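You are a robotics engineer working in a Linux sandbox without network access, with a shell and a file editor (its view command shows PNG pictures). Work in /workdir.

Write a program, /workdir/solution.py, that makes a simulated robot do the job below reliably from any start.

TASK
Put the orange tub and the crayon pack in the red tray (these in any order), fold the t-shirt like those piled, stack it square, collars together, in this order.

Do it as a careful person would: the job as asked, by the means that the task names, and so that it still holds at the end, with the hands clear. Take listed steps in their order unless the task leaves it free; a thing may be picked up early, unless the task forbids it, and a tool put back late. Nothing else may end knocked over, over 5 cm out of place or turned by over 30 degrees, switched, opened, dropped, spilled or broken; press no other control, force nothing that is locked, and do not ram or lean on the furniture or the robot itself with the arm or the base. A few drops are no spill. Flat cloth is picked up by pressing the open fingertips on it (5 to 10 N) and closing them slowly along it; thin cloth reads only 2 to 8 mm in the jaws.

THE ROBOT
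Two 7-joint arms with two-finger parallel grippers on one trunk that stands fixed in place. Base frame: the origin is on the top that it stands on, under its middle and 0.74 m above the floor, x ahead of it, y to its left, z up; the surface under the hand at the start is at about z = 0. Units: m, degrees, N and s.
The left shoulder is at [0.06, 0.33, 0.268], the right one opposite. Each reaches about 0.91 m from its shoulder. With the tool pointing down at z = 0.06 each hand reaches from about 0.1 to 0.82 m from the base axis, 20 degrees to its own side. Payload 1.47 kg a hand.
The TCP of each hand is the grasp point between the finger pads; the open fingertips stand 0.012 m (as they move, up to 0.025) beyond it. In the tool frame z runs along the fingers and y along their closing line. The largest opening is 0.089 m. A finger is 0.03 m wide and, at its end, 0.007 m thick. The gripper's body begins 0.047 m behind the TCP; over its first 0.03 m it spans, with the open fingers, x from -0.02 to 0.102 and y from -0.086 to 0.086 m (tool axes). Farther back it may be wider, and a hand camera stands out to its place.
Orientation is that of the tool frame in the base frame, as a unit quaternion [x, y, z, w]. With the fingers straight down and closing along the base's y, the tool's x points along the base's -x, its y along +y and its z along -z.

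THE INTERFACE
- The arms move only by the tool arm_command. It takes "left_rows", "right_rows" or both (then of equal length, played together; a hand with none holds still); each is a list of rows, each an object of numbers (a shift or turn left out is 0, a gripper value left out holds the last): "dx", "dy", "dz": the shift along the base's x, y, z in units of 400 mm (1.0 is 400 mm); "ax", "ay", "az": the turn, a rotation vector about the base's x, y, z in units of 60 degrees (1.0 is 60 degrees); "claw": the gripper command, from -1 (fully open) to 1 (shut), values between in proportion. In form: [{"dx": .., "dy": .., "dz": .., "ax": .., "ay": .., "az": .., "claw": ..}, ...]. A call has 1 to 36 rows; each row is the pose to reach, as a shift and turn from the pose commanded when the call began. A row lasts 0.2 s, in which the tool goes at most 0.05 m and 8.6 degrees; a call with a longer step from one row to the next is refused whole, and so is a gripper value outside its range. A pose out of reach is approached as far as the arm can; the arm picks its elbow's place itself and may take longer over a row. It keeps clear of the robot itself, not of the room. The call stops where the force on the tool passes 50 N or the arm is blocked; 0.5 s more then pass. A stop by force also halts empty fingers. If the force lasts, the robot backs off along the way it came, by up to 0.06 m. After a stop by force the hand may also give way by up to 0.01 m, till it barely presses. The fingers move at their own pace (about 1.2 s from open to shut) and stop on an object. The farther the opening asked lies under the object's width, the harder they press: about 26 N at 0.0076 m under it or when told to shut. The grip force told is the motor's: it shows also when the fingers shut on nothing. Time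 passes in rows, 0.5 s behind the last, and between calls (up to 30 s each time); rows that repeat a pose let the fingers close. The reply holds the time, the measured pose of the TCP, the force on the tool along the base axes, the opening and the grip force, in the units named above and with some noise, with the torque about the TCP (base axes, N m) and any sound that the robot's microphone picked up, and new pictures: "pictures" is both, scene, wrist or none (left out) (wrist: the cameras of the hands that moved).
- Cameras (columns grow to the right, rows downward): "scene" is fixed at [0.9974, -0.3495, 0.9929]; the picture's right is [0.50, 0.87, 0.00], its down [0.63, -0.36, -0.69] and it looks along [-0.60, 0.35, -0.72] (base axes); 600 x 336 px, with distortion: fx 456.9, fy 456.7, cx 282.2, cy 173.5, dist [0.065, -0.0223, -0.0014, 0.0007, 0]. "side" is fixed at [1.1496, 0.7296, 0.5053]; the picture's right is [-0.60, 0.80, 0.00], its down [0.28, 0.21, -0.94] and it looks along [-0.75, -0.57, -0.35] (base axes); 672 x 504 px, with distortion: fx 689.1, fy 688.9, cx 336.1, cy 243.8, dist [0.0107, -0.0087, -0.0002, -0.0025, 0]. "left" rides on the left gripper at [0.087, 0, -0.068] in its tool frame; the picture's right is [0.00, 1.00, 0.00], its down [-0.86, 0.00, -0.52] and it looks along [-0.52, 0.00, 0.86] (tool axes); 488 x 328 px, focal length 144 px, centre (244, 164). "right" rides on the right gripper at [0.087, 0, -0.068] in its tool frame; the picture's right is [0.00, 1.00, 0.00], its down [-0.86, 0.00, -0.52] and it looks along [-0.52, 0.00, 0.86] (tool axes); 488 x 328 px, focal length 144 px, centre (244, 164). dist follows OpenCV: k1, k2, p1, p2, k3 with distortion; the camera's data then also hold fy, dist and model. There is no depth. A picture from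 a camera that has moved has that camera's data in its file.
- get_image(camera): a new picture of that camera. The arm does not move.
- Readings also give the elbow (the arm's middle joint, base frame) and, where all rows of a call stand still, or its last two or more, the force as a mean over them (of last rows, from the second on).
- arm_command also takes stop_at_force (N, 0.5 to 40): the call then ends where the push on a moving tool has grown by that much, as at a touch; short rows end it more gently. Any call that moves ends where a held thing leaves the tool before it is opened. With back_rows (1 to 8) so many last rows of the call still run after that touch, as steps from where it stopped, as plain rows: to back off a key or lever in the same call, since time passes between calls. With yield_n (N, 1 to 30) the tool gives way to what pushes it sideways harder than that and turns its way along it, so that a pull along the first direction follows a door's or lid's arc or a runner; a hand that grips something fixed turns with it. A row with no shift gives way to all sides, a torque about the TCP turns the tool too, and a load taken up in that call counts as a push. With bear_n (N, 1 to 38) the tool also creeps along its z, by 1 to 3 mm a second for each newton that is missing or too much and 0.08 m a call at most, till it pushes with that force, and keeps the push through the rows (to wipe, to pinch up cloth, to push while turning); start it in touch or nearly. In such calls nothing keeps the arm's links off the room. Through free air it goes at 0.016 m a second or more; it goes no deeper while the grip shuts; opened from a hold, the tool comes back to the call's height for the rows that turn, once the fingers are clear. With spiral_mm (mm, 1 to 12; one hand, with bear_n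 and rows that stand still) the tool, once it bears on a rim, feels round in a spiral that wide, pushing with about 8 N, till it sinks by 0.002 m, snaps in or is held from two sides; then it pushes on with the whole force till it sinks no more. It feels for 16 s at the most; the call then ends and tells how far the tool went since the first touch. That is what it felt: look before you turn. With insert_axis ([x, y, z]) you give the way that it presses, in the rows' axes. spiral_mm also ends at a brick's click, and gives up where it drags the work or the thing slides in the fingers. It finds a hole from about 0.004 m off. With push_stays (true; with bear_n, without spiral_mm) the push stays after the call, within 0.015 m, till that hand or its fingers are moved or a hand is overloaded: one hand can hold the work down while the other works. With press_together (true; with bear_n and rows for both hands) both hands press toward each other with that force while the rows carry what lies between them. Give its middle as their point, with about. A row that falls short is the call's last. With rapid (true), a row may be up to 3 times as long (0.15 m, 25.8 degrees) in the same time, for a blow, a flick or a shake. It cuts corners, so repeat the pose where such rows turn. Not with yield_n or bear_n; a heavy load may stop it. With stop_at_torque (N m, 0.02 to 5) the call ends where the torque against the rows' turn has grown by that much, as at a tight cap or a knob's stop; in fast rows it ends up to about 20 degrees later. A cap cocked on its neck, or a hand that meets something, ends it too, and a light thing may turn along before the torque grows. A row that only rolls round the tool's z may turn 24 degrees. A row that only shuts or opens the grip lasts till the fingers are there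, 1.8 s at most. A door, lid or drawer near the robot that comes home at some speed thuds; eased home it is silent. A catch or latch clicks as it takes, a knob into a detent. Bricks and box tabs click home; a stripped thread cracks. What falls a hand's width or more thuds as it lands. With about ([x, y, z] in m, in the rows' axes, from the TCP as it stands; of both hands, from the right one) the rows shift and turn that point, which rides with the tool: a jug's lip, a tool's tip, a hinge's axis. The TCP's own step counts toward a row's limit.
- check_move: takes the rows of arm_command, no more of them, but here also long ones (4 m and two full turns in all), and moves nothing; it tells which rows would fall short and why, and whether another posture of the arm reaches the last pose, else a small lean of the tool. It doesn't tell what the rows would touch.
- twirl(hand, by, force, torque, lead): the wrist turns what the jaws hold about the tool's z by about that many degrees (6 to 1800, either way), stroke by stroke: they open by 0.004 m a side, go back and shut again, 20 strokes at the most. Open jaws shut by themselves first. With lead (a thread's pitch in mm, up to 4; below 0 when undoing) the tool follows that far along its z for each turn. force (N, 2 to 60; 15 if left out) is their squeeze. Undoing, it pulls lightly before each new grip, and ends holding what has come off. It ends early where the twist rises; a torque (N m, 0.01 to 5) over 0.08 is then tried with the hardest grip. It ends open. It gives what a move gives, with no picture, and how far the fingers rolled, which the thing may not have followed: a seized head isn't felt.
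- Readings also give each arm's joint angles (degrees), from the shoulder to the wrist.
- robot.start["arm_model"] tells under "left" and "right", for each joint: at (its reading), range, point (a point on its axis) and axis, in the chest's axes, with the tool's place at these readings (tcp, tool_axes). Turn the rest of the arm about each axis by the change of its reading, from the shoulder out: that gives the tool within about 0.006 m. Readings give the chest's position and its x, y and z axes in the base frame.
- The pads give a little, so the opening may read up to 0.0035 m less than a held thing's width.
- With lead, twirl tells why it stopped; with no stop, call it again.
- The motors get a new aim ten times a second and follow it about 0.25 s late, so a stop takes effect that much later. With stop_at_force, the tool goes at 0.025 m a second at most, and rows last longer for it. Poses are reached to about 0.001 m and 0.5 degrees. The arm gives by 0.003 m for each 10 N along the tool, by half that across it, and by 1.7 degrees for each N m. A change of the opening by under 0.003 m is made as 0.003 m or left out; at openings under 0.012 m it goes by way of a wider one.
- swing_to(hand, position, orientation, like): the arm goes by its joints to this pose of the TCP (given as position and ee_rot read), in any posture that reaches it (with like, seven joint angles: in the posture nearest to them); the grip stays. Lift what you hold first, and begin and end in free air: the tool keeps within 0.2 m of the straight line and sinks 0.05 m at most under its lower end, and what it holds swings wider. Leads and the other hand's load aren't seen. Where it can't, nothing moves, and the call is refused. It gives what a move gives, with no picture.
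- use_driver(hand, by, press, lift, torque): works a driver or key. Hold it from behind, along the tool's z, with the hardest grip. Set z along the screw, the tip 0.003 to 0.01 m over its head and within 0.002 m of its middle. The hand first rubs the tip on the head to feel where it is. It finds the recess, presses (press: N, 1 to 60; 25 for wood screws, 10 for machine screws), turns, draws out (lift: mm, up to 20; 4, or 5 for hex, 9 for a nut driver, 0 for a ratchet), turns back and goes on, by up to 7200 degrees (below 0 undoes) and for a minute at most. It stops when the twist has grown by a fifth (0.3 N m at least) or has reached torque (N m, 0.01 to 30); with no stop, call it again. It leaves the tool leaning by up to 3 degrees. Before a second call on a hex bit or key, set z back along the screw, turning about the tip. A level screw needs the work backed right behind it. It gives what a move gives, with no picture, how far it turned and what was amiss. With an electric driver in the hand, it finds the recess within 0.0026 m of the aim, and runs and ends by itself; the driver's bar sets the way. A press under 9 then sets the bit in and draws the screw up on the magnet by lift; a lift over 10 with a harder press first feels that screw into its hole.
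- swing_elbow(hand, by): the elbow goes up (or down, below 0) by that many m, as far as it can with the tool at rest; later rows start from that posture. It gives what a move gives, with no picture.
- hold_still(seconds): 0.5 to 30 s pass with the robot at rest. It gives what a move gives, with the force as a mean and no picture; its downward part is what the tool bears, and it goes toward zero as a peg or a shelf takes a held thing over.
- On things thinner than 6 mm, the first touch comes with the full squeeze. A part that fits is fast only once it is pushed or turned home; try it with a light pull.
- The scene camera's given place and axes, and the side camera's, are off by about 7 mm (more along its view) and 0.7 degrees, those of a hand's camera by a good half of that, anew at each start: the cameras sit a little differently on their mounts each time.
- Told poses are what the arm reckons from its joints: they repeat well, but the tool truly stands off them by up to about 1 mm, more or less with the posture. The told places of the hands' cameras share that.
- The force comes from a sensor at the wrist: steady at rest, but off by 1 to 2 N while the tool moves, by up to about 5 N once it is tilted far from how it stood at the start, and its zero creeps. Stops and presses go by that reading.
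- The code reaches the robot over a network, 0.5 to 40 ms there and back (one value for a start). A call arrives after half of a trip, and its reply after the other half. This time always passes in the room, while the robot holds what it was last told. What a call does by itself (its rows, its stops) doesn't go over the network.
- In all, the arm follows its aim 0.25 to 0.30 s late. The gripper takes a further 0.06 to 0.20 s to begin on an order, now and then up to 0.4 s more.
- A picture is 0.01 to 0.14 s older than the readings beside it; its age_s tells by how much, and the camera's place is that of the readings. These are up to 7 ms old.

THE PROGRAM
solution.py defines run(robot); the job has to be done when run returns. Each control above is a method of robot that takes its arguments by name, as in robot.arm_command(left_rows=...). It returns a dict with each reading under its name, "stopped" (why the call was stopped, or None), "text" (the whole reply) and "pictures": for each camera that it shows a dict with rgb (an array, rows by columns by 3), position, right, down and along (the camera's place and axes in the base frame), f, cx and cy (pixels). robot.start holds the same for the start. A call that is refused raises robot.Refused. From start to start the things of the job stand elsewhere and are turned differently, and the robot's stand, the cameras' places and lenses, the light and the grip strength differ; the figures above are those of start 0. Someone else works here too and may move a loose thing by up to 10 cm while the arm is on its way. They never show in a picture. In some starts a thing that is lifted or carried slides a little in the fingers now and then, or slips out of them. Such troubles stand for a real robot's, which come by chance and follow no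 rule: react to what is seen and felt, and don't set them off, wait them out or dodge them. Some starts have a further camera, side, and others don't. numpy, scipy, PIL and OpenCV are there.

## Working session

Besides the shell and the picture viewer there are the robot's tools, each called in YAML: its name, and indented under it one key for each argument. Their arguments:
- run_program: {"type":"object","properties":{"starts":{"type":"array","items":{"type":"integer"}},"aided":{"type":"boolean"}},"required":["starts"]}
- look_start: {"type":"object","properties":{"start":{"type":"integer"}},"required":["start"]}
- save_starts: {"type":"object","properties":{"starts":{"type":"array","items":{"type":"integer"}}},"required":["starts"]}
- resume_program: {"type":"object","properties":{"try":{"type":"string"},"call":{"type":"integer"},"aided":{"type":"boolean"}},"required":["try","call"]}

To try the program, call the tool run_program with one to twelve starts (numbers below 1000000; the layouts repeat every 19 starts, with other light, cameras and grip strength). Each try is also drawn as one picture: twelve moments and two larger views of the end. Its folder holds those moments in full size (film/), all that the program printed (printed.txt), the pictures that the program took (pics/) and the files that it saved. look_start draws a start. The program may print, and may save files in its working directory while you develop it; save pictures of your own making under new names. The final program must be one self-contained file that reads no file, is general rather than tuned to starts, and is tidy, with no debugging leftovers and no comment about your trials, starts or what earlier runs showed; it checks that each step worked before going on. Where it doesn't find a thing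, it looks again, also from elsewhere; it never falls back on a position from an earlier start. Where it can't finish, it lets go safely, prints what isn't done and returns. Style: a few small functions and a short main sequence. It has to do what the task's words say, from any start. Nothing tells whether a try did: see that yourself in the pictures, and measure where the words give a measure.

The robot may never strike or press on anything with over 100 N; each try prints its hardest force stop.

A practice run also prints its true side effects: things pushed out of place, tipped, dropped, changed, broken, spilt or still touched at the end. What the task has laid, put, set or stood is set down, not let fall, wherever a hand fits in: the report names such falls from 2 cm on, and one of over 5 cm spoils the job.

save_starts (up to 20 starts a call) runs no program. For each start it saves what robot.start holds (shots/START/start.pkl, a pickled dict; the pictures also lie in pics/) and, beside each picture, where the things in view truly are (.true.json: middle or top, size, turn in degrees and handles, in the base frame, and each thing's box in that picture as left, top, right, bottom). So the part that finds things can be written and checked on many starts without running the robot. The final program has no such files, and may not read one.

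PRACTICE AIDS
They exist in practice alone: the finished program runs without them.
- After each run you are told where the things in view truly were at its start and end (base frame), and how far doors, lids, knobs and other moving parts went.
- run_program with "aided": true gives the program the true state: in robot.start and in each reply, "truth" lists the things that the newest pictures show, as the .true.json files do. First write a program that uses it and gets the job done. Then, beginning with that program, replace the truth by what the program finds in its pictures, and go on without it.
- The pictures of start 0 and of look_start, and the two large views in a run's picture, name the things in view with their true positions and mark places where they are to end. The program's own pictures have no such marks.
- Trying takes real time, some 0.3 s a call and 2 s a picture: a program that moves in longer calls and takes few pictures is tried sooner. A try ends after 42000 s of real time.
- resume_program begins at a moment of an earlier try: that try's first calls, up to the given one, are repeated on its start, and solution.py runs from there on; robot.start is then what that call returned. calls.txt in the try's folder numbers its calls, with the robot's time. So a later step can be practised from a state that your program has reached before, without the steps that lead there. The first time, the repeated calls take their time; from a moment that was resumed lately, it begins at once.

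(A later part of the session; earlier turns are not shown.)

run_program:
  starts: [4,23,42,61,10,29,48,67,9,28,47,66]
  aided: true

```text
start 4: the program ran to its end; ended at 150 s after 97 calls; force stops 1, the hardest at 50 N; side effects: crew pile was pushed out of place; picture: runs/029_start4/film.png
truly, at the start (base frame, m): orange tub middle [0.258, -0.052, 0.021], turned 13.0 degrees; odds tray top [0.156, 0.085, 0.004], turned 135.0 degrees; crayon pack middle [0.137, -0.093, 0.011], turned 145.0 degrees; blue t-shirt middle [0.42, 0.321, 0.002], its own corners (two of the hem, then the upper outer ends) [[0.474, 0.041, 0.002], [0.702, 0.283, 0.002], [0.51, 0.583, 0.003], [0.163, 0.216, 0.003]], the middle of its top edge [0.272, 0.46, 0.002], 100% lying open; red tray middle [0.156, 0.085, 0.015], turned 135.0 degrees
truly, at the end (base frame, m): orange tub middle [0.125, 0.117, 0.025], turned 13.0 degrees; odds tray top [0.156, 0.086, 0.004], turned 135.0 degrees; crayon pack middle [0.18, 0.061, 0.015], turned 135.0 degrees; blue t-shirt middle [0.558, 0.235, 0.053], its own corners (two of the hem, then the upper outer ends) [[0.478, 0.287, 0.043], [0.501, 0.309, 0.043], [0.507, 0.217, 0.051], [0.565, 0.285, 0.043]], the middle of its top edge [0.477, 0.317, 0.044], 28% lying open; folded blue t-shirt middle [0.55, 0.242, 0.031], turned 47.0 degrees; folded blue t-shirt middle [0.547, 0.254, 0.01], turned 44.0 degrees; red tray middle [0.156, 0.086, 0.015], turned 135.0 degrees

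start 23: the program ran to its end; ended at 154 s after 98 calls; force stops 0; side effects: crew pile was pushed out of place; picture: runs/029_start23/film.png
truly, at the start (base frame, m): orange tub middle [0.258, -0.052, 0.021], turned 13.0 degrees; odds tray top [0.156, 0.085, 0.004], turned 135.0 degrees; crayon pack middle [0.137, -0.093, 0.011], turned 145.0 degrees; blue t-shirt middle [0.42, 0.321, 0.002], its own corners (two of the hem, then the upper outer ends) [[0.474, 0.041, 0.002], [0.702, 0.283, 0.002], [0.51, 0.583, 0.003], [0.163, 0.216, 0.003]], the middle of its top edge [0.272, 0.46, 0.002], 100% lying open; folded blue t-shirt middle [0.779, 0.535, 0.031], turned 60.0 degrees; folded blue t-shirt middle [0.769, 0.544, 0.01], turned 57.0 degrees
truly, at the end (base frame, m): orange tub middle [0.124, 0.115, 0.025], turned 14.0 degrees; crayon pack middle [0.179, 0.057, 0.015], turned 135.0 degrees; blue t-shirt middle [0.552, 0.236, 0.053], its own corners (two of the hem, then the upper outer ends) [[0.472, 0.296, 0.043], [0.498, 0.312, 0.043], [0.502, 0.209, 0.051], [0.563, 0.299, 0.043]], the middle of its top edge [0.472, 0.319, 0.053], 27% lying open; folded blue t-shirt middle [0.547, 0.235, 0.031], turned 46.0 degrees; folded blue t-shirt middle [0.545, 0.248, 0.01], turned 44.0 degrees; red tray middle [0.156, 0.086, 0.015], turned 135.0 degrees

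start 42: the program ran to its end; ended at 148 s after 98 calls; force stops 0; side effects: crew pile was pushed out of place; picture: runs/029_start42/film.png
truly, at the start (base frame, m): orange tub middle [0.258, -0.052, 0.021], turned 13.0 degrees; odds tray top [0.156, 0.085, 0.004], turned 135.0 degrees; crayon pack middle [0.137, -0.093, 0.011], turned 145.0 degrees; blue t-shirt middle [0.42, 0.321, 0.002], its own corners (two of the hem, then the upper outer ends) [[0.474, 0.041, 0.002], [0.702, 0.283, 0.002], [0.51, 0.583, 0.003], [0.163, 0.216, 0.003]], the middle of its top edge [0.272, 0.46, 0.002], 100% lying open; folded blue t-shirt middle [0.779, 0.535, 0.031], turned 60.0 degrees
truly, at the end (base frame, m): orange tub middle [0.126, 0.117, 0.025], turned 13.0 degrees; odds tray top [0.156, 0.086, 0.004], turned 135.0 degrees; crayon pack middle [0.182, 0.059, 0.015], turned 135.0 degrees; blue t-shirt middle [0.555, 0.242, 0.053], its own corners (two of the hem, then the upper outer ends) [[0.489, 0.308, 0.043], [0.522, 0.324, 0.043], [0.502, 0.231, 0.051], [0.57, 0.295, 0.043]], the middle of its top edge [0.485, 0.33, 0.045], 29% lying open; folded blue t-shirt middle [0.546, 0.235, 0.031], turned 42.0 degrees; folded blue t-shirt middle [0.559, 0.263, 0.01], turned 41.0 degrees; red tray middle [0.156, 0.086, 0.015], turned 135.0 degrees

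start 61: the program ran to its end; ended at 170 s after 113 calls; force stops 0; side effects: crew pile was pushed out of place; picture: runs/029_start61/film.png
truly, at the start (base frame, m): orange tub middle [0.258, -0.052, 0.021], turned 13.0 degrees; odds tray top [0.156, 0.085, 0.004], turned 135.0 degrees; crayon pack middle [0.137, -0.093, 0.011], turned 145.0 degrees; blue t-shirt middle [0.42, 0.321, 0.002], its own corners (two of the hem, then the upper outer ends) [[0.474, 0.041, 0.002], [0.702, 0.283, 0.002], [0.51, 0.583, 0.003], [0.163, 0.216, 0.003]], the middle of its top edge [0.272, 0.46, 0.002], 100% lying open; folded blue t-shirt middle [0.779, 0.535, 0.031], turned 60.0 degrees; red tray middle [0.156, 0.085, 0.015], turned 135.0 degrees; folded blue t-shirt middle [0.769, 0.544, 0.01], turned 57.0 degrees
truly, at the end (base frame, m): orange tub middle [0.125, 0.116, 0.025], turned 14.0 degrees; crayon pack middle [0.182, 0.057, 0.015], turned 135.0 degrees; blue t-shirt middle [0.551, 0.241, 0.055], its own corners (two of the hem, then the upper outer ends) [[0.503, 0.296, 0.045], [0.509, 0.306, 0.047], [0.488, 0.229, 0.058], [0.569, 0.302, 0.043]], the middle of its top edge [0.471, 0.329, 0.034], 28% lying open; folded blue t-shirt middle [0.548, 0.236, 0.031], turned 44.0 degrees; folded blue t-shirt middle [0.547, 0.25, 0.01], turned 42.0 degrees; red tray middle [0.156, 0.086, 0.015], turned 135.0 degrees

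start 10: the program ran to its end; ended at 158 s after 104 calls; force stops 0; side effects: crew pile was pushed out of place; picture: runs/029_start10/film.png
truly, at the start (base frame, m): orange tub middle [0.356, -0.005, 0.021], turned -144.0 degrees; odds tray top [0.156, 0.085, 0.004], turned 135.0 degrees; crayon pack middle [0.257, -0.129, 0.011], turned 19.0 degrees; blue t-shirt middle [0.456, 0.276, 0.002], its own corners (two of the hem, then the upper outer ends) [[0.505, -0.005, 0.002], [0.738, 0.232, 0.002], [0.552, 0.536, 0.003], [0.198, 0.176, 0.003]], the middle of its top edge [0.312, 0.418, 0.002], 100% lying open; red tray middle [0.156, 0.085, 0.015], turned 135.0 degrees
truly, at the end (base frame, m): orange tub middle [0.123, 0.12, 0.025], turned -144.0 degrees; odds tray top [0.156, 0.086, 0.004], turned 135.0 degrees; crayon pack middle [0.182, 0.059, 0.015], turned -45.0 degrees; blue t-shirt middle [0.555, 0.237, 0.053], its own corners (two of the hem, then the upper outer ends) [[0.488, 0.283, 0.045], [0.511, 0.324, 0.043], [0.514, 0.213, 0.052], [0.537, 0.297, 0.043]], the middle of its top edge [0.481, 0.329, 0.043], 30% lying open; folded blue t-shirt middle [0.548, 0.237, 0.031], turned 46.0 degrees; folded blue t-shirt middle [0.546, 0.251, 0.01], turned 43.0 degrees; red tray middle [0.156, 0.086, 0.015], turned 135.0 degrees

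start 29: the program ran to its end; ended at 163 s after 105 calls; force stops 0; side effects: crew pile was pushed out of place; picture: runs/029_start29/film.png
truly, at the start (base frame, m): orange tub middle [0.356, -0.005, 0.021], turned -144.0 degrees; odds tray top [0.156, 0.085, 0.004], turned 135.0 degrees; crayon pack middle [0.257, -0.129, 0.011], turned 19.0 degrees; blue t-shirt middle [0.456, 0.276, 0.002], its own corners (two of the hem, then the upper outer ends) [[0.505, -0.005, 0.002], [0.738, 0.232, 0.002], [0.552, 0.536, 0.003], [0.198, 0.176, 0.003]], the middle of its top edge [0.312, 0.418, 0.002], 100% lying open
truly, at the end (base frame, m): orange tub middle [0.117, 0.117, 0.025], turned -143.0 degrees; odds tray top [0.156, 0.085, 0.004], turned 135.0 degrees; crayon pack middle [0.179, 0.056, 0.015], turned -44.0 degrees; blue t-shirt middle [0.555, 0.238, 0.054], its own corners (two of the hem, then the upper outer ends) [[0.473, 0.299, 0.043], [0.5, 0.302, 0.043], [0.512, 0.209, 0.052], [0.548, 0.305, 0.043]], the middle of its top edge [0.489, 0.326, 0.045], 27% lying open; folded blue t-shirt middle [0.548, 0.236, 0.031], turned 45.0 degrees; folded blue t-shirt middle [0.546, 0.25, 0.01], turned 42.0 degrees; red tray middle [0.156, 0.085, 0.015], turned 135.0 degrees

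start 48: the program ran to its end; ended at 150 s after 98 calls; force stops 0; side effects: crew pile was pushed out of place; picture: runs/029_start48/film.png
truly, at the start (base frame, m): orange tub middle [0.356, -0.005, 0.021], turned -144.0 degrees; odds tray top [0.156, 0.085, 0.004], turned 135.0 degrees; crayon pack middle [0.257, -0.129, 0.011], turned 19.0 degrees; blue t-shirt middle [0.456, 0.276, 0.002], its own corners (two of the hem, then the upper outer ends) [[0.505, -0.005, 0.002], [0.738, 0.232, 0.002], [0.552, 0.536, 0.003], [0.198, 0.176, 0.003]], the middle of its top edge [0.312, 0.418, 0.002], 100% lying open; red tray middle [0.156, 0.085, 0.015], turned 135.0 degrees; folded blue t-shirt middle [0.789, 0.558, 0.031], turned 70.0 degrees; folded blue t-shirt middle [0.783, 0.57, 0.01], turned 67.0 degrees
truly, at the end (base frame, m): orange tub middle [0.123, 0.119, 0.025], turned -144.0 degrees; odds tray top [0.156, 0.085, 0.004], turned 135.0 degrees; crayon pack middle [0.183, 0.058, 0.015], turned -45.0 degrees; blue t-shirt middle [0.546, 0.24, 0.053], its own corners (two of the hem, then the upper outer ends) [[0.466, 0.301, 0.043], [0.499, 0.32, 0.043], [0.498, 0.22, 0.052], [0.557, 0.287, 0.043]], the middle of its top edge [0.475, 0.329, 0.044], 28% lying open; folded blue t-shirt middle [0.545, 0.237, 0.031], turned 45.0 degrees; folded blue t-shirt middle [0.544, 0.251, 0.01], turned 42.0 degrees; red tray middle [0.156, 0.085, 0.015], turned 135.0 degrees

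start 67: the program ran to its end; ended at 150 s after 99 calls; force stops 0; side effects: crew pile was pushed out of place; picture: runs/029_start67/film.png
truly, at the start (base frame, m): orange tub middle [0.356, -0.005, 0.021], turned -144.0 degrees; odds tray top [0.156, 0.085, 0.004], turned 135.0 degrees; crayon pack middle [0.257, -0.129, 0.011], turned 19.0 degrees; blue t-shirt middle [0.456, 0.276, 0.002], its own corners (two of the hem, then the upper outer ends) [[0.505, -0.005, 0.002], [0.738, 0.232, 0.002], [0.552, 0.536, 0.003], [0.198, 0.176, 0.003]], the middle of its top edge [0.312, 0.418, 0.002], 100% lying open
truly, at the end (base frame, m): orange tub middle [0.121, 0.118, 0.025], turned -144.0 degrees; odds tray top [0.156, 0.086, 0.004], turned 135.0 degrees; crayon pack middle [0.181, 0.056, 0.015], turned -45.0 degrees; blue t-shirt middle [0.556, 0.241, 0.053], its own corners (two of the hem, then the upper outer ends) [[0.484, 0.307, 0.043], [0.503, 0.316, 0.047], [0.503, 0.216, 0.053], [0.569, 0.306, 0.043]], the middle of its top edge [0.474, 0.319, 0.045], 27% lying open; folded blue t-shirt middle [0.554, 0.24, 0.031], turned 49.0 degrees; folded blue t-shirt middle [0.548, 0.253, 0.01], turned 46.0 degrees; red tray middle [0.156, 0.086, 0.015], turned 135.0 degrees

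start 9: the program ran to its end; ended at 155 s after 98 calls; force stops 0; side effects: crew pile was pushed out of place; picture: runs/029_start9/film.png
truly, at the start (base frame, m): orange tub middle [0.425, -0.014, 0.021], turned 84.0 degrees; odds tray top [0.156, 0.085, 0.004], turned 135.0 degrees; crayon pack middle [0.122, -0.103, 0.011], turned 119.0 degrees; blue t-shirt middle [0.455, 0.283, 0.002], its own corners (two of the hem, then the upper outer ends) [[0.504, 0.002, 0.002], [0.737, 0.24, 0.002], [0.55, 0.543, 0.003], [0.197, 0.183, 0.003]], the middle of its top edge [0.31, 0.425, 0.002], 100% lying open; folded blue t-shirt middle [0.71, 0.609, 0.031], turned 25.0 degrees; folded blue t-shirt middle [0.712, 0.619, 0.01], turned 22.0 degrees; red tray middle [0.156, 0.085, 0.015], turned 135.0 degrees
truly, at the end (base frame, m): orange tub middle [0.123, 0.115, 0.025], turned 84.0 degrees; crayon pack middle [0.179, 0.058, 0.015], turned 136.0 degrees; blue t-shirt middle [0.554, 0.23, 0.053], its own corners (two of the hem, then the upper outer ends) [[0.495, 0.287, 0.043], [0.5, 0.318, 0.043], [0.502, 0.213, 0.051], [0.56, 0.28, 0.043]], the middle of its top edge [0.48, 0.316, 0.043], 29% lying open; folded blue t-shirt middle [0.545, 0.234, 0.031], turned 44.0 degrees; folded blue t-shirt middle [0.544, 0.248, 0.01], turned 42.0 degrees; red tray middle [0.156, 0.086, 0.015], turned 135.0 degrees

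start 28: the program ran to its end; ended at 192 s after 124 calls; force stops 1, the hardest at 50 N; side effects: crew pile was pushed out of place; crew pile was pushed out of place; picture: runs/029_start28/film.png
truly, at the start (base frame, m): orange tub middle [0.425, -0.014, 0.021], turned 84.0 degrees; odds tray top [0.156, 0.085, 0.004], turned 135.0 degrees; crayon pack middle [0.122, -0.103, 0.011], turned 119.0 degrees; blue t-shirt middle [0.455, 0.283, 0.002], its own corners (two of the hem, then the upper outer ends) [[0.504, 0.002, 0.002], [0.737, 0.24, 0.002], [0.55, 0.543, 0.003], [0.197, 0.183, 0.003]], the middle of its top edge [0.31, 0.425, 0.002], 100% lying open; red tray middle [0.156, 0.085, 0.015], turned 135.0 degrees; folded blue t-shirt middle [0.71, 0.609, 0.031], turned 25.0 degrees
truly, at the end (base frame, m): orange tub middle [0.122, 0.115, 0.025], turned 84.0 degrees; odds tray top [0.156, 0.086, 0.004], turned 135.0 degrees; crayon pack middle [0.178, 0.06, 0.015], turned 135.0 degrees; blue t-shirt middle [0.559, 0.232, 0.049], its own corners (two of the hem, then the upper outer ends) [[0.504, 0.283, 0.045], [0.516, 0.303, 0.045], [0.506, 0.212, 0.052], [0.565, 0.292, 0.043]], the middle of its top edge [0.479, 0.324, 0.043], 29% lying open; folded blue t-shirt middle [0.509, 0.273, 0.031], turned -54.0 degrees; folded blue t-shirt middle [0.616, 0.218, 0.01], turned -65.0 degrees; red tray middle [0.156, 0.086, 0.015], turned 135.0 degrees

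start 47: the program ran to its end; ended at 165 s after 109 calls; force stops 0; side effects: crew pile was pushed out of place; picture: runs/029_start47/film.png
truly, at the start (base frame, m): orange tub middle [0.425, -0.014, 0.021], turned 84.0 degrees; odds tray top [0.156, 0.085, 0.004], turned 135.0 degrees; crayon pack middle [0.122, -0.103, 0.011], turned 119.0 degrees; blue t-shirt middle [0.455, 0.283, 0.002], its own corners (two of the hem, then the upper outer ends) [[0.504, 0.002, 0.002], [0.737, 0.24, 0.002], [0.55, 0.543, 0.003], [0.197, 0.183, 0.003]], the middle of its top edge [0.31, 0.425, 0.002], 100% lying open; red tray middle [0.156, 0.085, 0.015], turned 135.0 degrees
truly, at the end (base frame, m): orange tub middle [0.125, 0.117, 0.025], turned 84.0 degrees; odds tray top [0.156, 0.086, 0.004], turned 135.0 degrees; crayon pack middle [0.181, 0.059, 0.015], turned 135.0 degrees; blue t-shirt middle [0.553, 0.24, 0.053], its own corners (two of the hem, then the upper outer ends) [[0.479, 0.308, 0.043], [0.498, 0.316, 0.044], [0.504, 0.213, 0.055], [0.564, 0.304, 0.043]], the middle of its top edge [0.479, 0.323, 0.046], 27% lying open; folded blue t-shirt middle [0.549, 0.24, 0.031], turned 46.0 degrees; folded blue t-shirt middle [0.546, 0.253, 0.01], turned 44.0 degrees; red tray middle [0.156, 0.086, 0.015], turned 135.0 degrees

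start 66: the program ran to its end; ended at 151 s after 98 calls; force stops 0; side effects: crew pile was pushed out of place; picture: runs/029_start66/film.png
truly, at the start (base frame, m): orange tub middle [0.425, -0.014, 0.021], turned 84.0 degrees; odds tray top [0.156, 0.085, 0.004], turned 135.0 degrees; crayon pack middle [0.122, -0.103, 0.011], turned 119.0 degrees; blue t-shirt middle [0.455, 0.283, 0.002], its own corners (two of the hem, then the upper outer ends) [[0.504, 0.002, 0.002], [0.737, 0.24, 0.002], [0.55, 0.543, 0.003], [0.197, 0.183, 0.003]], the middle of its top edge [0.31, 0.425, 0.002], 100% lying open; red tray middle [0.156, 0.085, 0.015], turned 135.0 degrees
truly, at the end (base frame, m): orange tub middle [0.123, 0.116, 0.025], turned 86.0 degrees; odds tray top [0.156, 0.086, 0.004], turned 135.0 degrees; crayon pack middle [0.178, 0.058, 0.015], turned 134.0 degrees; blue t-shirt middle [0.551, 0.234, 0.055], its own corners (two of the hem, then the upper outer ends) [[0.479, 0.295, 0.043], [0.501, 0.313, 0.045], [0.497, 0.212, 0.052], [0.564, 0.283, 0.043]], the middle of its top edge [0.475, 0.319, 0.043], 27% lying open; folded blue t-shirt middle [0.544, 0.236, 0.031], turned 46.0 degrees; folded blue t-shirt middle [0.543, 0.25, 0.01], turned 43.0 degrees; red tray middle [0.156, 0.086, 0.015], turned 135.0 degrees
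```

```bash
cd /workdir && cat dev/p0_head.py dev/p1_*.py dev/p2_*.py && ls dev tools runs | head -150
```

```text
"""Puts the tub and the crayon pack in the tray, folds the t-shirt and stacks it on its pile.

Both hands fold the shirt, by hanging it up and laying it down: first in half, then its sides under.
Only the left hand reaches the pile, so it is drawn near for the second fold and then pushed back.
"""
from contextlib import suppress
from dataclasses import dataclass

import cv2
import numpy as np
from scipy.interpolate import CubicHermiteSpline
from scipy.optimize import least_squares
from scipy.spatial import cKDTree
from scipy.spatial.transform import Rotation

# The robot (m, degrees).
HANDS = ("left", "right")
SHOULDER = {"left": np.array([0.06, 0.33]), "right": np.array([0.06, -0.33])}
POSTS = (SHOULDER["left"], SHOULDER["right"], np.zeros(2))  # both columns and the trunk
OPEN = 0.089
TIP = 0.025  # shut fingertips beyond the TCP
CAMERA_IN_TOOL = np.array([0.087, 0.0, -0.068])
TIP_IN_CAMERA = np.array([0.048, 0.021, 0.101])  # an open fingertip: to either side, down and ahead
SHOULDER_HEIGHT, WRIST_REACH, WRIST_TO_TCP = 0.268, 0.675, 0.27

# The table: a point of its front edge, and the directions along that edge and inwards from it.
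EDGE, ALONG, INWARDS = np.array([0.651, 0.127]), 45.0, 135.0

# The things: length, width and height, and the range of their hue.
SIZE = {"tub": (0.044, 0.044, 0.042), "pack": (0.07, 0.04, 0.022), "tray": (0.17, 0.11, 0.03)}
HUE = {"tray": (-15, 13), "tub": (16, 36), "pack": (42, 64), "cloth": (200, 240)}


class Trouble(Exception):
    """A step did not work out."""


def heading(degrees):
    return np.array([np.cos(np.radians(degrees)), np.sin(np.radians(degrees))])


def bearing(vector):
    return float(np.degrees(np.arctan2(vector[1], vector[0])))


def wrap(degrees, period=360):
    return (degrees + period / 2) % period - period / 2


def distance(a, b):
    return float(np.linalg.norm(np.asarray(a)[:2] - np.asarray(b)[:2]))


def on_table(along, inwards):
    return EDGE + along * heading(ALONG) + inwards * heading(INWARDS)


# ---------------------------------------------------------------- motion

def pose(xy, z, yaw, tilt=0.0, roll=0.0):
    """A hand's pose as six numbers. The camera looks towards yaw; tilt swings the fingertips
    that way too, roll swings them to the left of it."""
    return np.array([xy[0], xy[1], z, yaw, tilt, roll], float)


def rotation(p):
    return Rotation.from_euler("ZYX", [p[3], -p[4], p[5]], degrees=True) * Rotation.from_quat([0, 1, 0, 0])


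def wrist_yaw(hand, xy, yaw):
    """The same yaw, counted so that the last joint stays inside its range."""
    middle = bearing(np.asarray(xy) - SHOULDER[hand]) + (180 if hand == "left" else -180)
    return middle + wrap(yaw - middle)


def up(p, height):
    return p + [0, 0, height, 0, 0, 0]


def tips_at(hand, xy, z, yaw, tilt=0.0):
    """The pose with the shut fingertips at that place, leaning outwards as far as the reach needs."""
    yaw, shoulder = wrist_yaw(hand, xy, yaw), np.append(SHOULDER[hand], SHOULDER_HEIGHT)
    for lean in range(61):
        p = pose(xy, z, yaw, *(lean * heading(bearing(xy - SHOULDER[hand]) - yaw) + [tilt, 0]))
        fingers = rotation(p).apply([0, 0, 1])
        p[:3] -= TIP * fingers
        if np.linalg.norm(p[:3] - WRIST_TO_TCP * fingers - shoulder) < WRIST_REACH:
            break
    return up(p, 0.014 * abs(np.sin(np.radians(p[4]))))  # a tilted fingertip stands on its corner


class Arms:
    """Moves the hands to absolute poses and keeps the newest readings."""

    def __init__(self, robot):
        self.robot, self.reply = robot, robot.start
        self.at = {hand: self.measured(hand) for hand in HANDS}
        self.mount_errors = {hand: [] for hand in HANDS}

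    def measured(self, hand):
        turn = Rotation.from_quat(self.reply[hand + "_ee_rot"]) * Rotation.from_quat([0, 1, 0, 0]).inv()
        yaw, pitch, roll = turn.as_euler("ZYX", degrees=True)
        x, y, z = self.reply[hand + "_position"]
        return pose((x, y), z, wrist_yaw(hand, (x, y), yaw), -pitch, roll)

    def opening(self, hand):
        return self.reply[hand + "_opening"]

    def force(self, hand):
        return float(np.linalg.norm(self.reply[hand + "_ft_force"]))

    def row(self, hand, p, opening=None):
        shift = (p[:3] - self.at[hand][:3]) / 0.4
        turn = (rotation(p) * rotation(self.at[hand]).inv()).as_rotvec(degrees=True) / 60
        row = dict(zip(("dx", "dy", "dz", "ax", "ay", "az"), map(float, [*shift, *turn])))
        if opening is not None:
            row["claw"] = float(np.clip(1 - 2 * opening / OPEN, -1, 1))
        return row

    def play(self, paths, openings, **options):
        """Runs one pose and one opening a row. True if nothing stopped it and the hands arrived."""
        for first in range(0, len(openings), 36):
            part = slice(first, first + 36)
            rows = {hand + "_rows": [self.row(hand, *step) for step in zip(path[part], openings[part])]
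                    for hand, path in paths.items()}
            self.reply = self.robot.arm_command(**rows, **options)
            arrived = not self.reply["stopped"]
            for hand, path in paths.items():
                self.at[hand] = path[part][-1].copy()
                miss = np.linalg.norm(self.at[hand][:3] - self.reply[hand + "_position"])
                if self.reply["stopped"] or "bear_n" in options or miss > 0.01 or self.force(hand) < 2.5:
                    self.at[hand] = self.measured(hand)
                arrived &= miss < 0.02
            if not arrived:
                return False
        return True

    def move(self, *stops, step=0.045, turn=8.0, opening=None, rest=0, **options):
        """Goes through the stops, each a dict of poses by hand, on straight lines."""
        paths = {hand: [self.at[hand]] for hand in stops[0]}
        for stop in stops:
            legs = {hand: stop[hand] - path[-1] for hand, path in paths.items()}
            count = max(max(np.linalg.norm(leg[:3]) / step, np.linalg.norm(leg[3:]) / turn) for leg in legs.values())
            count = max(1, int(np.ceil(count)))
            for hand, path in paths.items():
                path.extend(np.linspace(path[-1], stop[hand], count + 1)[1:])
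        paths = {hand: path[1:] + path[-1:] * rest for hand, path in paths.items()}
        return self.play(paths, [opening] * len(next(iter(paths.values()))), **options)

    def go(self, *stops, **options):
        """A move that has to arrive."""
        if not self.move(*stops, **options):
            raise Trouble(self.reply["stopped"] or "a pose was out of reach")

    def reaches(self, hand, first, second):
        """Whether the hand could go to one pose and then to the other."""
        rows = [self.row(hand, p) for p in (*np.linspace(self.at[hand], first, 7)[1:], second)]
        return "fall short" not in self.robot.check_move(**{hand + "_rows": rows})["text"]

    def jaws(self, hands, *openings, **options):
        return self.play({hand: [self.at[hand]] * len(openings) for hand in hands}, openings, **options)

    def raised(self, hand, z):
        p = self.at[hand].copy()
        p[2] = max(p[2], z)
        return p

    def rise(self, hands, z, **options):
        """Lifts the hands to z. Pressed fingers that spring back stop a move, so it is tried twice."""
        above = {hand: self.raised(hand, z) for hand in hands}
        if not self.move(above, step=0.03, **options):
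            self.go(above, step=0.03, **options)

    def swing(self, hand, p):
        """Goes to the pose by the joints, into the posture with the elbow up and off the wall."""
        side, inward = (-1, 15) if hand == "left" else (1, 0)
        way = bearing(p[:2] - SHOULDER[hand])
        like = [side * way - inward, -15, inward, 125, 0, 70, wrap(180 - side * (p[3] - way))]
        self.reply = self.robot.swing_to(hand=hand, position=p[:3].tolist(), like=[float(q) for q in like],
                                         orientation=rotation(p).as_quat().tolist())
        self.at[hand] = self.measured(hand)

    def picture(self, hand):
        """A picture of the hand's camera, with the camera's place corrected."""
        cam = dict(self.robot.get_image(camera=hand)["pictures"][hand])
        error = mount_error(cam) if self.opening(hand) > OPEN - 0.002 else None
        if error is not None:
            self.mount_errors[hand].append(error)
        error = np.median(self.mount_errors[hand] or [np.zeros(3)], axis=0)
        cam["position"] = cam["position"] + error @ np.array([cam["right"], cam["down"], cam["along"]])
        return cam


# ---------------------------------------------------------------- vision

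def project(cam, points):
    rays = np.asarray(points, float) - cam["position"]
    depth = np.maximum(rays @ cam["along"], 1e-3)
    return np.stack([cam["f"] * (rays @ cam["right"]) / depth + cam["cx"],
                     cam["f"] * (rays @ cam["down"]) / depth + cam["cy"]], -1)


def on_level(cam, pixels, z):
    """Where the pixels' rays meet the level z; far away for those that don't."""
    x, y = ((np.asarray(pixels, float) - [cam["cx"], cam["cy"]]) / cam["f"]).T
    rays = np.asarray(cam["along"]) + np.multiply.outer(x, cam["right"]) + np.multiply.outer(y, cam["down"])
    length = (cam["position"][2] - z) / np.maximum(-rays[..., 2], 1e-3)
    return cam["position"][:2] + rays[..., :2] * length[..., None]


def colours(cam):
    """Hue, saturation and value, with the pale table top taken as grey of value 0.7."""
    rgb = cv2.GaussianBlur(np.asarray(cam["rgb"], np.float32) / 255, (0, 0), 0.7)
    _, saturation, value = cv2.split(cv2.cvtColor(rgb, cv2.COLOR_RGB2HSV))
    pale = saturation <= max(0.3, np.percentile(saturation, 5))
    pale &= value >= np.percentile(value[pale], 60)
    return cv2.split(cv2.cvtColor(0.7 * rgb / np.median(rgb[pale], 0), cv2.COLOR_RGB2HSV))


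def colour_mask(cam, name):
    hue, saturation, value = colours(cam)
    low, high = HUE[name]
    mask = ((hue - low) % 360 < high - low) & (saturation > (0.25 if name == "cloth" else 0.4)) & (value > 0.17)
    return cv2.medianBlur(mask.astype(np.uint8), 3)


def mount_error(cam):
    """How far a hand's camera sits from its told place, in its own axes, by where it shows the open
    fingertips. None if they aren't plain to see."""
    value, centre, tips = colours(cam)[2], np.array([cam["cx"], cam["cy"]]), []
    for side in (-1, 1):
        left, top = np.int32(centre + cam["f"] * TIP_IN_CAMERA[:2] * [side, 1] / TIP_IN_CAMERA[2] - [40, 25])
        window = value[top:top + 60, left:left + 80]
        _, labels = cv2.connectedComponents(cv2.medianBlur(np.uint8(window < np.percentile(window, 8) + 0.1), 3))
        rows, columns = np.nonzero(labels == np.bincount(labels[labels > 0], minlength=1).argmax())
        end = columns[rows < rows.min() + 3]
        if rows.min() == 0 or np.ptp(end) > 16:
            return None
        tips.append(([left + end.mean(), top + rows.min()] - centre) / cam["f"])
    apart = tips[1] - tips[0]
    error = TIP_IN_CAMERA * [0, 1, 1] - np.append(np.mean(tips, 0), 1) * 2 * TIP_IN_CAMERA[0] / apart[0]
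    return error if abs(apart[1]) < 0.03 and np.linalg.norm(error) < 0.025 else None


@dataclass
class Thing:
    xy: np.ndarray
    yaw: float  # of its length
    size: tuple
    misfit: float = 0.0
    round: bool = False

    def outline(self):
        along, across = heading(self.yaw) * self.size[0] / 2, heading(self.yaw + 90) * self.size[1] / 2
        if self.round:
            return self.xy + heading(np.arange(0, 360, 15)).T * self.size[0] / 2
        return self.xy + np.array([along + across, along - across, -along - across, across - along])

    def depth_of(self, xy):
        """How far the point lies inside the outline (below 0: outside)."""
        return cv2.pointPolygonTest(np.float32(self.outline() * 1000), tuple(np.multiply(xy, 1000.0)), True) / 1000


def fit_solid(cam, pixels, size, is_round):
    """Places a box or an upright, tapered tub on the table so that its silhouette is the pixels' hull."""
    ways = heading(np.arange(0, 360, 10))
    seen = (pixels @ ways).max(0) + 0.8
    guess = on_level(cam, pixels.mean(0), size[2] * 0.7)
    scale = np.linalg.norm(np.append(guess, size[2]) - cam["position"]) / cam["f"]

    def misses(x):
        rim = Thing(x[:2], x[2], size, round=is_round).outline()
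        foot = x[:2] + (rim - x[:2]) * (0.8 if is_round else 1.0)
        corners = [(*xy, size[2]) for xy in rim] + [(*xy, 0.002) for xy in foot]
        return ((project(cam, corners) @ ways).max(0) - seen) * scale

    fits = [least_squares(misses, [*guess, yaw], x_scale=[0.01, 0.01, 20], loss="soft_l1", f_scale=0.002, max_nfev=25)
            for yaw in ([0] if is_round else [0, 60, 120])]
    best = min(fits, key=lambda fit: fit.cost)
    return Thing(best.x[:2], best.x[2], size, float(np.sqrt(np.mean(best.fun ** 2))), is_round)


def find_solid(cam, name):
    """The tub, the pack or the tray in a hand's picture, or None."""
    mask, size = colour_mask(cam, name), SIZE[name]
    count, labels = cv2.connectedComponents(cv2.dilate(mask, np.ones((5, 5), np.uint8)))
    shapes = [(size, name == "tub")]
    if name != "tray":
        shapes.append(((size[0], size[2], size[1]), False))  # fallen on its side
    found = []
    for label in range(1, count):
        pixels = np.argwhere((labels == label) & (mask > 0))[:, ::-1]
        spread = on_level(cam, pixels, size[2])
        cut = pixels.min() < 1 or (pixels.max(0) > np.array(mask.shape[::-1]) - 2).any()
        if len(pixels) < 30 or cut or distance(spread.mean(0), cam["position"]) > 0.55:
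            continue
        if 0.5 * size[1] < np.ptp(spread, axis=0).max() < 3 * size[0]:
            for rank, shape in enumerate(shapes):
                thing = fit_solid(cam, cv2.convexHull(np.int32(pixels))[:, 0].astype(float), *shape)
                found.append((thing.misfit + 0.001 * rank, thing))
    best = min(found, key=lambda entry: entry[0], default=(1, None))
    return best[1] if best[0] < 0.004 + 0.03 * size[0] else None


def view_pose(hand, xy, height, yaw, tilt=-15.0):
    """The pose that puts the hand's camera at that height over xy."""
    p = pose(xy, height, yaw, tilt)
    p[:3] -= rotation(p).apply(CAMERA_IN_TOOL)
    p[3] = wrist_yaw(hand, p[:2], yaw)
    return p

dev:
dbg.py
ids.py
old
p0_head.py
p1_motion.py
p2_vision.py
p3_tray.py
p4_cloth.py
p5_fold.py
p6_main.py
v1.py
x1.py
x2.py
x3.py
x4.py
xbase.py

runs:
002_start0
003_start1
003_start16
004_start0
004_start1
004_start16
004_start4
005_start0
005_start1
005_start11
005_start13
005_start17
005_start5
005_start6
005_start9
006_start12
006_start13
006_start2
006_start3
006_start4
006_start7
007_start12
007_start2
007_start3
007_start4
007_start7
008_start3
008_start4
009_start13
009_start2
009_start3
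009_start4
009_start7
010_start12
010_start13
010_start2
010_start3
010_start4
010_start7
011_start13
011_start3
012_start13
013_start1
013_start13
013_start3
013_start4
013_start6
013_start7
014_start1
014_start13
014_start3
014_start4
014_start6
014_start7
015_start13
015_start6
016_start4
016_start6
017_start0
017_start1
017_start13
017_start3
017_start4
017_start6
017_start7
017_start9
018_start1
018_start10
018_start11
018_start13
018_start2
018_start5
018_start7
018_start8
019_start0
019_start12
019_start14
019_start15
019_start16
019_start17
019_start18
019_start2
019_start3
019_start5
019_start7
019_start8
020_start0
020_start1
020_start10
020_start11
020_start12
020_start13
020_start14
020_start4
020_start5
020_start6
020_start8
020_start9
021_start19
021_start20
021_start21
021_start22
021_start23
021_start24
021_start25
021_start26
021_start27
021_start28
021_start29
021_start30
022_start20
023_start20
024_start20
025_start31
025_start32
025_start33
025_start34
025_start35
025_start36
025_start37
025_start39
025_start40
025_start42
025_start47
025_start48
026_start50
026_start51
026_start53
026_start54
026_start55
026_start56
```

```bash
cd /workdir && cat dev/p3_*.py dev/p4_*.py
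```

```text
# ---------------------------------------------------------------- into the tray

LEFT_ASIDE = pose(on_table(0.12, 0.27), 0.22, 200)
TRAY_VIEWS = (((0.22, 0.06), -45), ((0.22, -0.08), -135), ((0.38, 0.12), -45), ((0.2, 0.15), -10))


def survey(arms):
    """Finds the tray, the tub and the pack with the right hand's camera, from more places if need be."""
    things = {}
    for xy, yaw in TRAY_VIEWS:
        arms.move({"right": arms.raised("right", 0.12)}, {"right": view_pose("right", xy, 0.36, yaw)},
                  opening=OPEN, rest=1)
        cam = arms.picture("right")
        for name in SIZE:
            things[name] = things.get(name) or find_solid(cam, name)
        if all(things.values()):
            return things
    raise Trouble("not found: " + ", ".join(name for name, thing in things.items() if not thing))


def post_clearance(xy, yaw):
    """How far the hand's body and its camera keep from the robot's columns and trunk."""
    parts = [xy + out * heading(yaw + turn) for turn, out in ((0, 0.05), (90, 0.07), (180, 0.1), (270, 0.07))]
    return min(distance(part, post) for part in parts for post in POSTS) - 0.075


def grip_on(arms, thing, others):
    """The right hand's pose round the thing: with most room for the fingers, upright if that is in reach."""
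    def merit(yaw):
        fingers = [thing.xy + side * (thing.size[1] / 2 + 0.02) * heading(yaw + 90) + edge * heading(yaw)
                   for side in (-1, 1) for edge in (-0.015, 0.015)]
        room = min(-other.depth_of(finger) for other in others for finger in fingers)
        turn = abs(yaw - arms.at["right"][3])
        at_joint_end = abs(wrap(yaw - bearing(thing.xy - SHOULDER["right"]))) < 20
        return min(room, 0.025) + 3 * min(post_clearance(thing.xy, yaw), 0.035) - 3e-5 * turn - at_joint_end

    yaws = wrist_yaw("right", thing.xy, np.arange(0, 360, 15) if thing.round else thing.yaw + np.array([0, 180]))
    grips = [pose(thing.xy, max(0.028, thing.size[2] - 0.008), yaw, tilt)
             for yaw in sorted(yaws, key=merit, reverse=True)[:6] for tilt in (0, -15, 15)]
    return next((grip for grip in grips if arms.reaches("right", up(grip, 0.06), grip)), grips[0])


def pick_up(arms, name, things):
    """Takes the thing with the right hand. Gives the pose of the grip, or None if it isn't held."""
    thing, others = things[name], [other for key, other in things.items() if key != name]
    for _ in range(4):
        arms.move({"right": up(grip_on(arms, thing, others), 0.06)}, opening=OPEN, rest=1)
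        thing, before = find_solid(arms.picture("right"), name), thing
        if thing is None:
            return None
        if distance(thing.xy, before.xy) < 0.015:
            break
    grip, width = grip_on(arms, thing, others), thing.size[1]
    arms.move({"right": up(grip, 0.04)}, opening=width + 0.03, rest=1)
    again = find_solid(arms.picture("right"), name)
    if again is None or distance(again.xy, thing.xy) > 0.008:
        return None
    if not arms.move({"right": grip}, step=0.01, stop_at_force=6):
        return None
    arms.jaws(["right"], width - 0.008)
    held = arms.opening("right") > width - 0.006
    return grip if held and arms.move({"right": up(grip, 0.05)}, step=0.025) else None


def put_in_tray(arms, name, things):
    """One go at setting the thing down in the free half of the tray."""
    tray, other, width = things["tray"], things["pack" if name == "tub" else "tub"], things[name].size[1]
    grip = pick_up(arms, name, things)
    if grip is not None:
        ends = [tray.xy + side * (0.046 if name == "tub" else 0.036) * heading(tray.yaw) for side in (-1, 1)]
        spot = max(ends, key=lambda end: distance(end, other.xy if tray.depth_of(other.xy) > 0 else grip))
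        yaw = min(wrist_yaw("right", spot, tray.yaw + np.array([0, 180])), key=lambda yaw: abs(yaw - grip[3]))
        arms.move({"right": pose(spot, grip[2] + 0.05, yaw, grip[4])}, step=0.03)
        if arms.opening("right") > width - 0.006:
            arms.move({"right": up(arms.at["right"], -0.053)}, step=0.01, stop_at_force=2.5)
    arms.jaws(["right"], width + 0.016)


def fill_tray(arms):
    arms.swing("left", LEFT_ASIDE)
    arms.swing("right", view_pose("right", TRAY_VIEWS[0][0], 0.36, TRAY_VIEWS[0][1]))
    for _ in range(9):
        things = survey(arms)
        todo = [name for name in ("tub", "pack") if things["tray"].depth_of(things[name].xy) < 0.015]
        if not todo:
            return
        put_in_tray(arms, todo[0], things)
    raise Trouble("not in the tray: " + ", ".join(todo))


# ---------------------------------------------------------------- seeing cloth

RIGHT_ASIDE = pose((0.27, -0.25), 0.25, -100)
CREASE_PLACE = on_table(-0.34, 0.014)  # for the halved shirt, in front of the tray
STACK_PLACE = on_table(0.0, 0.15)  # for the pile, where both hands reach it
WIDTH, LENGTH = 0.185, 0.222  # of a folded shirt
LOOKS = ((0, 0, 0), (-0.04, 0.03, 0.03), (0.04, 0, 0), (0, 0.08, 0.02), (0, -0.04, 0), (0.18, 0.04, 0))


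class Sheet:
    """An outline of cloth in its own axes: v runs towards the collar, u to the right of that."""

    def __init__(self, outline, axis):
        self.outline, self.axis = outline, axis
        self.u, self.v = outline @ heading(axis - 90), outline @ heading(axis)

    def point(self, u, v):
        return u * heading(self.axis - 90) + v * heading(self.axis)

    def across(self, v):
        """The left and the right edge at v."""
        near = np.abs(self.v - v) < max(0.003, np.abs(self.v - v).min() + 0.001)
        return np.array([self.u[near].min(), self.u[near].max()])

    def along(self, u):
        """The bottom and the top edge at u."""
        near = np.abs(self.u - u) < max(0.003, np.abs(self.u - u).min() + 0.001)
        return np.array([self.v[near].min(), self.v[near].max()])

    def size(self):
        return np.array([np.ptp(self.u), np.ptp(self.v)])

    def middle(self):
        return self.point(self.across(self.v.mean()).mean(), (self.v.min() + self.v.max()) / 2)

    def squared(self, first, last):
        """The same outline with its axis along the sides, between two distances from the bottom."""
        levels = self.v.min() + np.linspace(first, last, 15)
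        slope = np.polyfit(levels, [self.across(v).mean() for v in levels], 1)[0]
        return Sheet(self.outline, self.axis - np.degrees(np.arctan(slope)))


def cloth_outlines(cam, z):
    """The whole outlines of cloth in a hand's picture, on the level z, as evenly spaced points."""
    mask, outlines = colour_mask(cam, "cloth"), []
    clear = np.array(mask.shape[::-1]) * [1, 0.75] - 2  # the gripper hides the picture's foot
    for contour in cv2.findContours(mask, cv2.RETR_EXTERNAL, cv2.CHAIN_APPROX_NONE)[0]:
        outline = on_level(cam, contour[:, 0], z)
        near = np.linalg.norm(outline - cam["position"][:2], axis=1).max() < 0.8
        whole = contour.min() > 0 and (contour < clear).all()
        if near and whole and len(outline) > 60 and cv2.contourArea(np.float32(outline)) > 0.015:
            steps = np.append(0, np.cumsum(np.linalg.norm(np.diff(outline, axis=0), axis=1) + 1e-9))
            even = np.arange(0, steps[-1], 0.002)
            outlines.append(np.column_stack([np.interp(even, steps, column) for column in outline.T]))
    return outlines


def mirror_axis(outline):
    """The direction of the outline's line of symmetry (either way), and how far it is from symmetric."""
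    points = outline[::3] - outline.mean(0)
    tree = cKDTree(points)
    normals = heading(np.arange(180) + 90).T
    misfit = [tree.query(points - 2 * np.outer(points @ normal, normal))[0].mean() for normal in normals]
    return float(np.argmin(misfit)), min(misfit)


def open_shirt(outline):
    """The outline as a shirt that lies spread out, or None."""
    axis, misfit = mirror_axis(outline)
    sheet = Sheet(outline, axis)
    if sheet.v[sheet.u.argmax()] < (sheet.v.min() + sheet.v.max()) / 2:  # the sleeves are at the collar's end
        sheet = Sheet(outline, axis + 180)
    return sheet.squared(0.03, 0.2) if misfit < 0.02 and min(sheet.size()) > 0.35 else None


def halved_shirt(outline):
    """The outline as a shirt folded in half with a straight crease at the bottom, or None."""
    sheet = Sheet(outline, INWARDS)
    places = sheet.u.mean() + np.linspace(-0.11, 0.11, 12)
    slope = np.polyfit(places, [sheet.along(u)[0] for u in places], 1)[0]
    sheet = Sheet(outline, INWARDS + np.degrees(np.arctan(slope)))
    width, length = sheet.size()
    return sheet if abs(slope) < 0.3 and width > 0.34 and abs(length - LENGTH) < 0.04 else None


def folded_shirt(outline):
    """The outline as a folded shirt, with its axis towards the notch of the collar, or None."""
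    def notch(sheet):
        tops = [sheet.along(sheet.u.mean() + u)[1] for u in (-0.05, -0.04, 0, 0.04, 0.05)]
        return min(max(tops[:2]), max(tops[3:])) - tops[2]

    turn = cv2.minAreaRect(np.float32(outline))[2]
    sheet = max((Sheet(outline, turn + 90 * quarter) for quarter in range(4)), key=notch)
    short, long = sorted(sheet.size())
    is_block = cv2.contourArea(np.float32(outline)) > 0.7 * short * long
    return sheet.squared(0.03, 0.16) if is_block and short > 0.15 and 0.195 < long < 0.3 else None


def has_moved(sheet, cam, z):
    """Whether the picture shows cloth round the shirt's body, where there was none."""
    body = sheet.outline[np.abs(sheet.u - sheet.u.mean()) < 0.185]
    outwards = body - body.mean(0)
    ring = body + 0.02 * outwards / np.linalg.norm(outwards, axis=1, keepdims=True)
    ring = ring[(np.linalg.norm(ring - cam["position"][:2], axis=1) < 0.3) & ((ring - EDGE) @ heading(INWARDS) > 0.01)]
    mask = colour_mask(cam, "cloth")
    pixels = np.int32(project(cam, np.column_stack([ring, np.full(len(ring), z)])))
    columns, rows = pixels[((pixels >= 0) & (pixels < mask.shape[::-1])).all(1)].T
    return mask[rows, columns].sum() > 40


def make_room(arms, hand):
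    """Lifts both hands and takes the other one out of this one's way."""
    arms.rise(HANDS, 0.14)
    if hand == "left":
        arms.go({"right": RIGHT_ASIDE}, opening=OPEN)
    else:
        arms.swing("left", LEFT_ASIDE)


def see_cloth(arms, hand, fit, z, xy, height, yaw, tilt):
    """Looks down on xy, then from places round it, till fit makes a sheet of an outline."""
    make_room(arms, hand)
    for along, inwards, higher in LOOKS:
        view = view_pose(hand, xy + along * heading(ALONG) + inwards * heading(INWARDS), height + higher, yaw, tilt)
        if hand == "left":
            arms.swing(hand, view)
        arms.move({hand: view}, opening=OPEN, rest=1)
        for outline in sorted(cloth_outlines(arms.picture(hand), z), key=lambda outline: distance(outline.mean(0), xy)):
            sheet = fit(outline)
            if sheet:
                return sheet
    raise Trouble("no " + fit.__name__.replace("_", " ") + " in sight")


def see_open(arms):
    return see_cloth(arms, "left", open_shirt, 0.004, on_table(-0.01, 0.27), 0.46, 315, -12)


def see_halved(arms):
    return see_cloth(arms, "right", halved_shirt, 0.006, CREASE_PLACE + 0.11 * heading(INWARDS), 0.4, -45, -20)


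def see_pile(arms, near, z=0.035):
    return see_cloth(arms, "left", folded_shirt, z, near - 0.03 * heading(30), 0.31, 215, -30)
```

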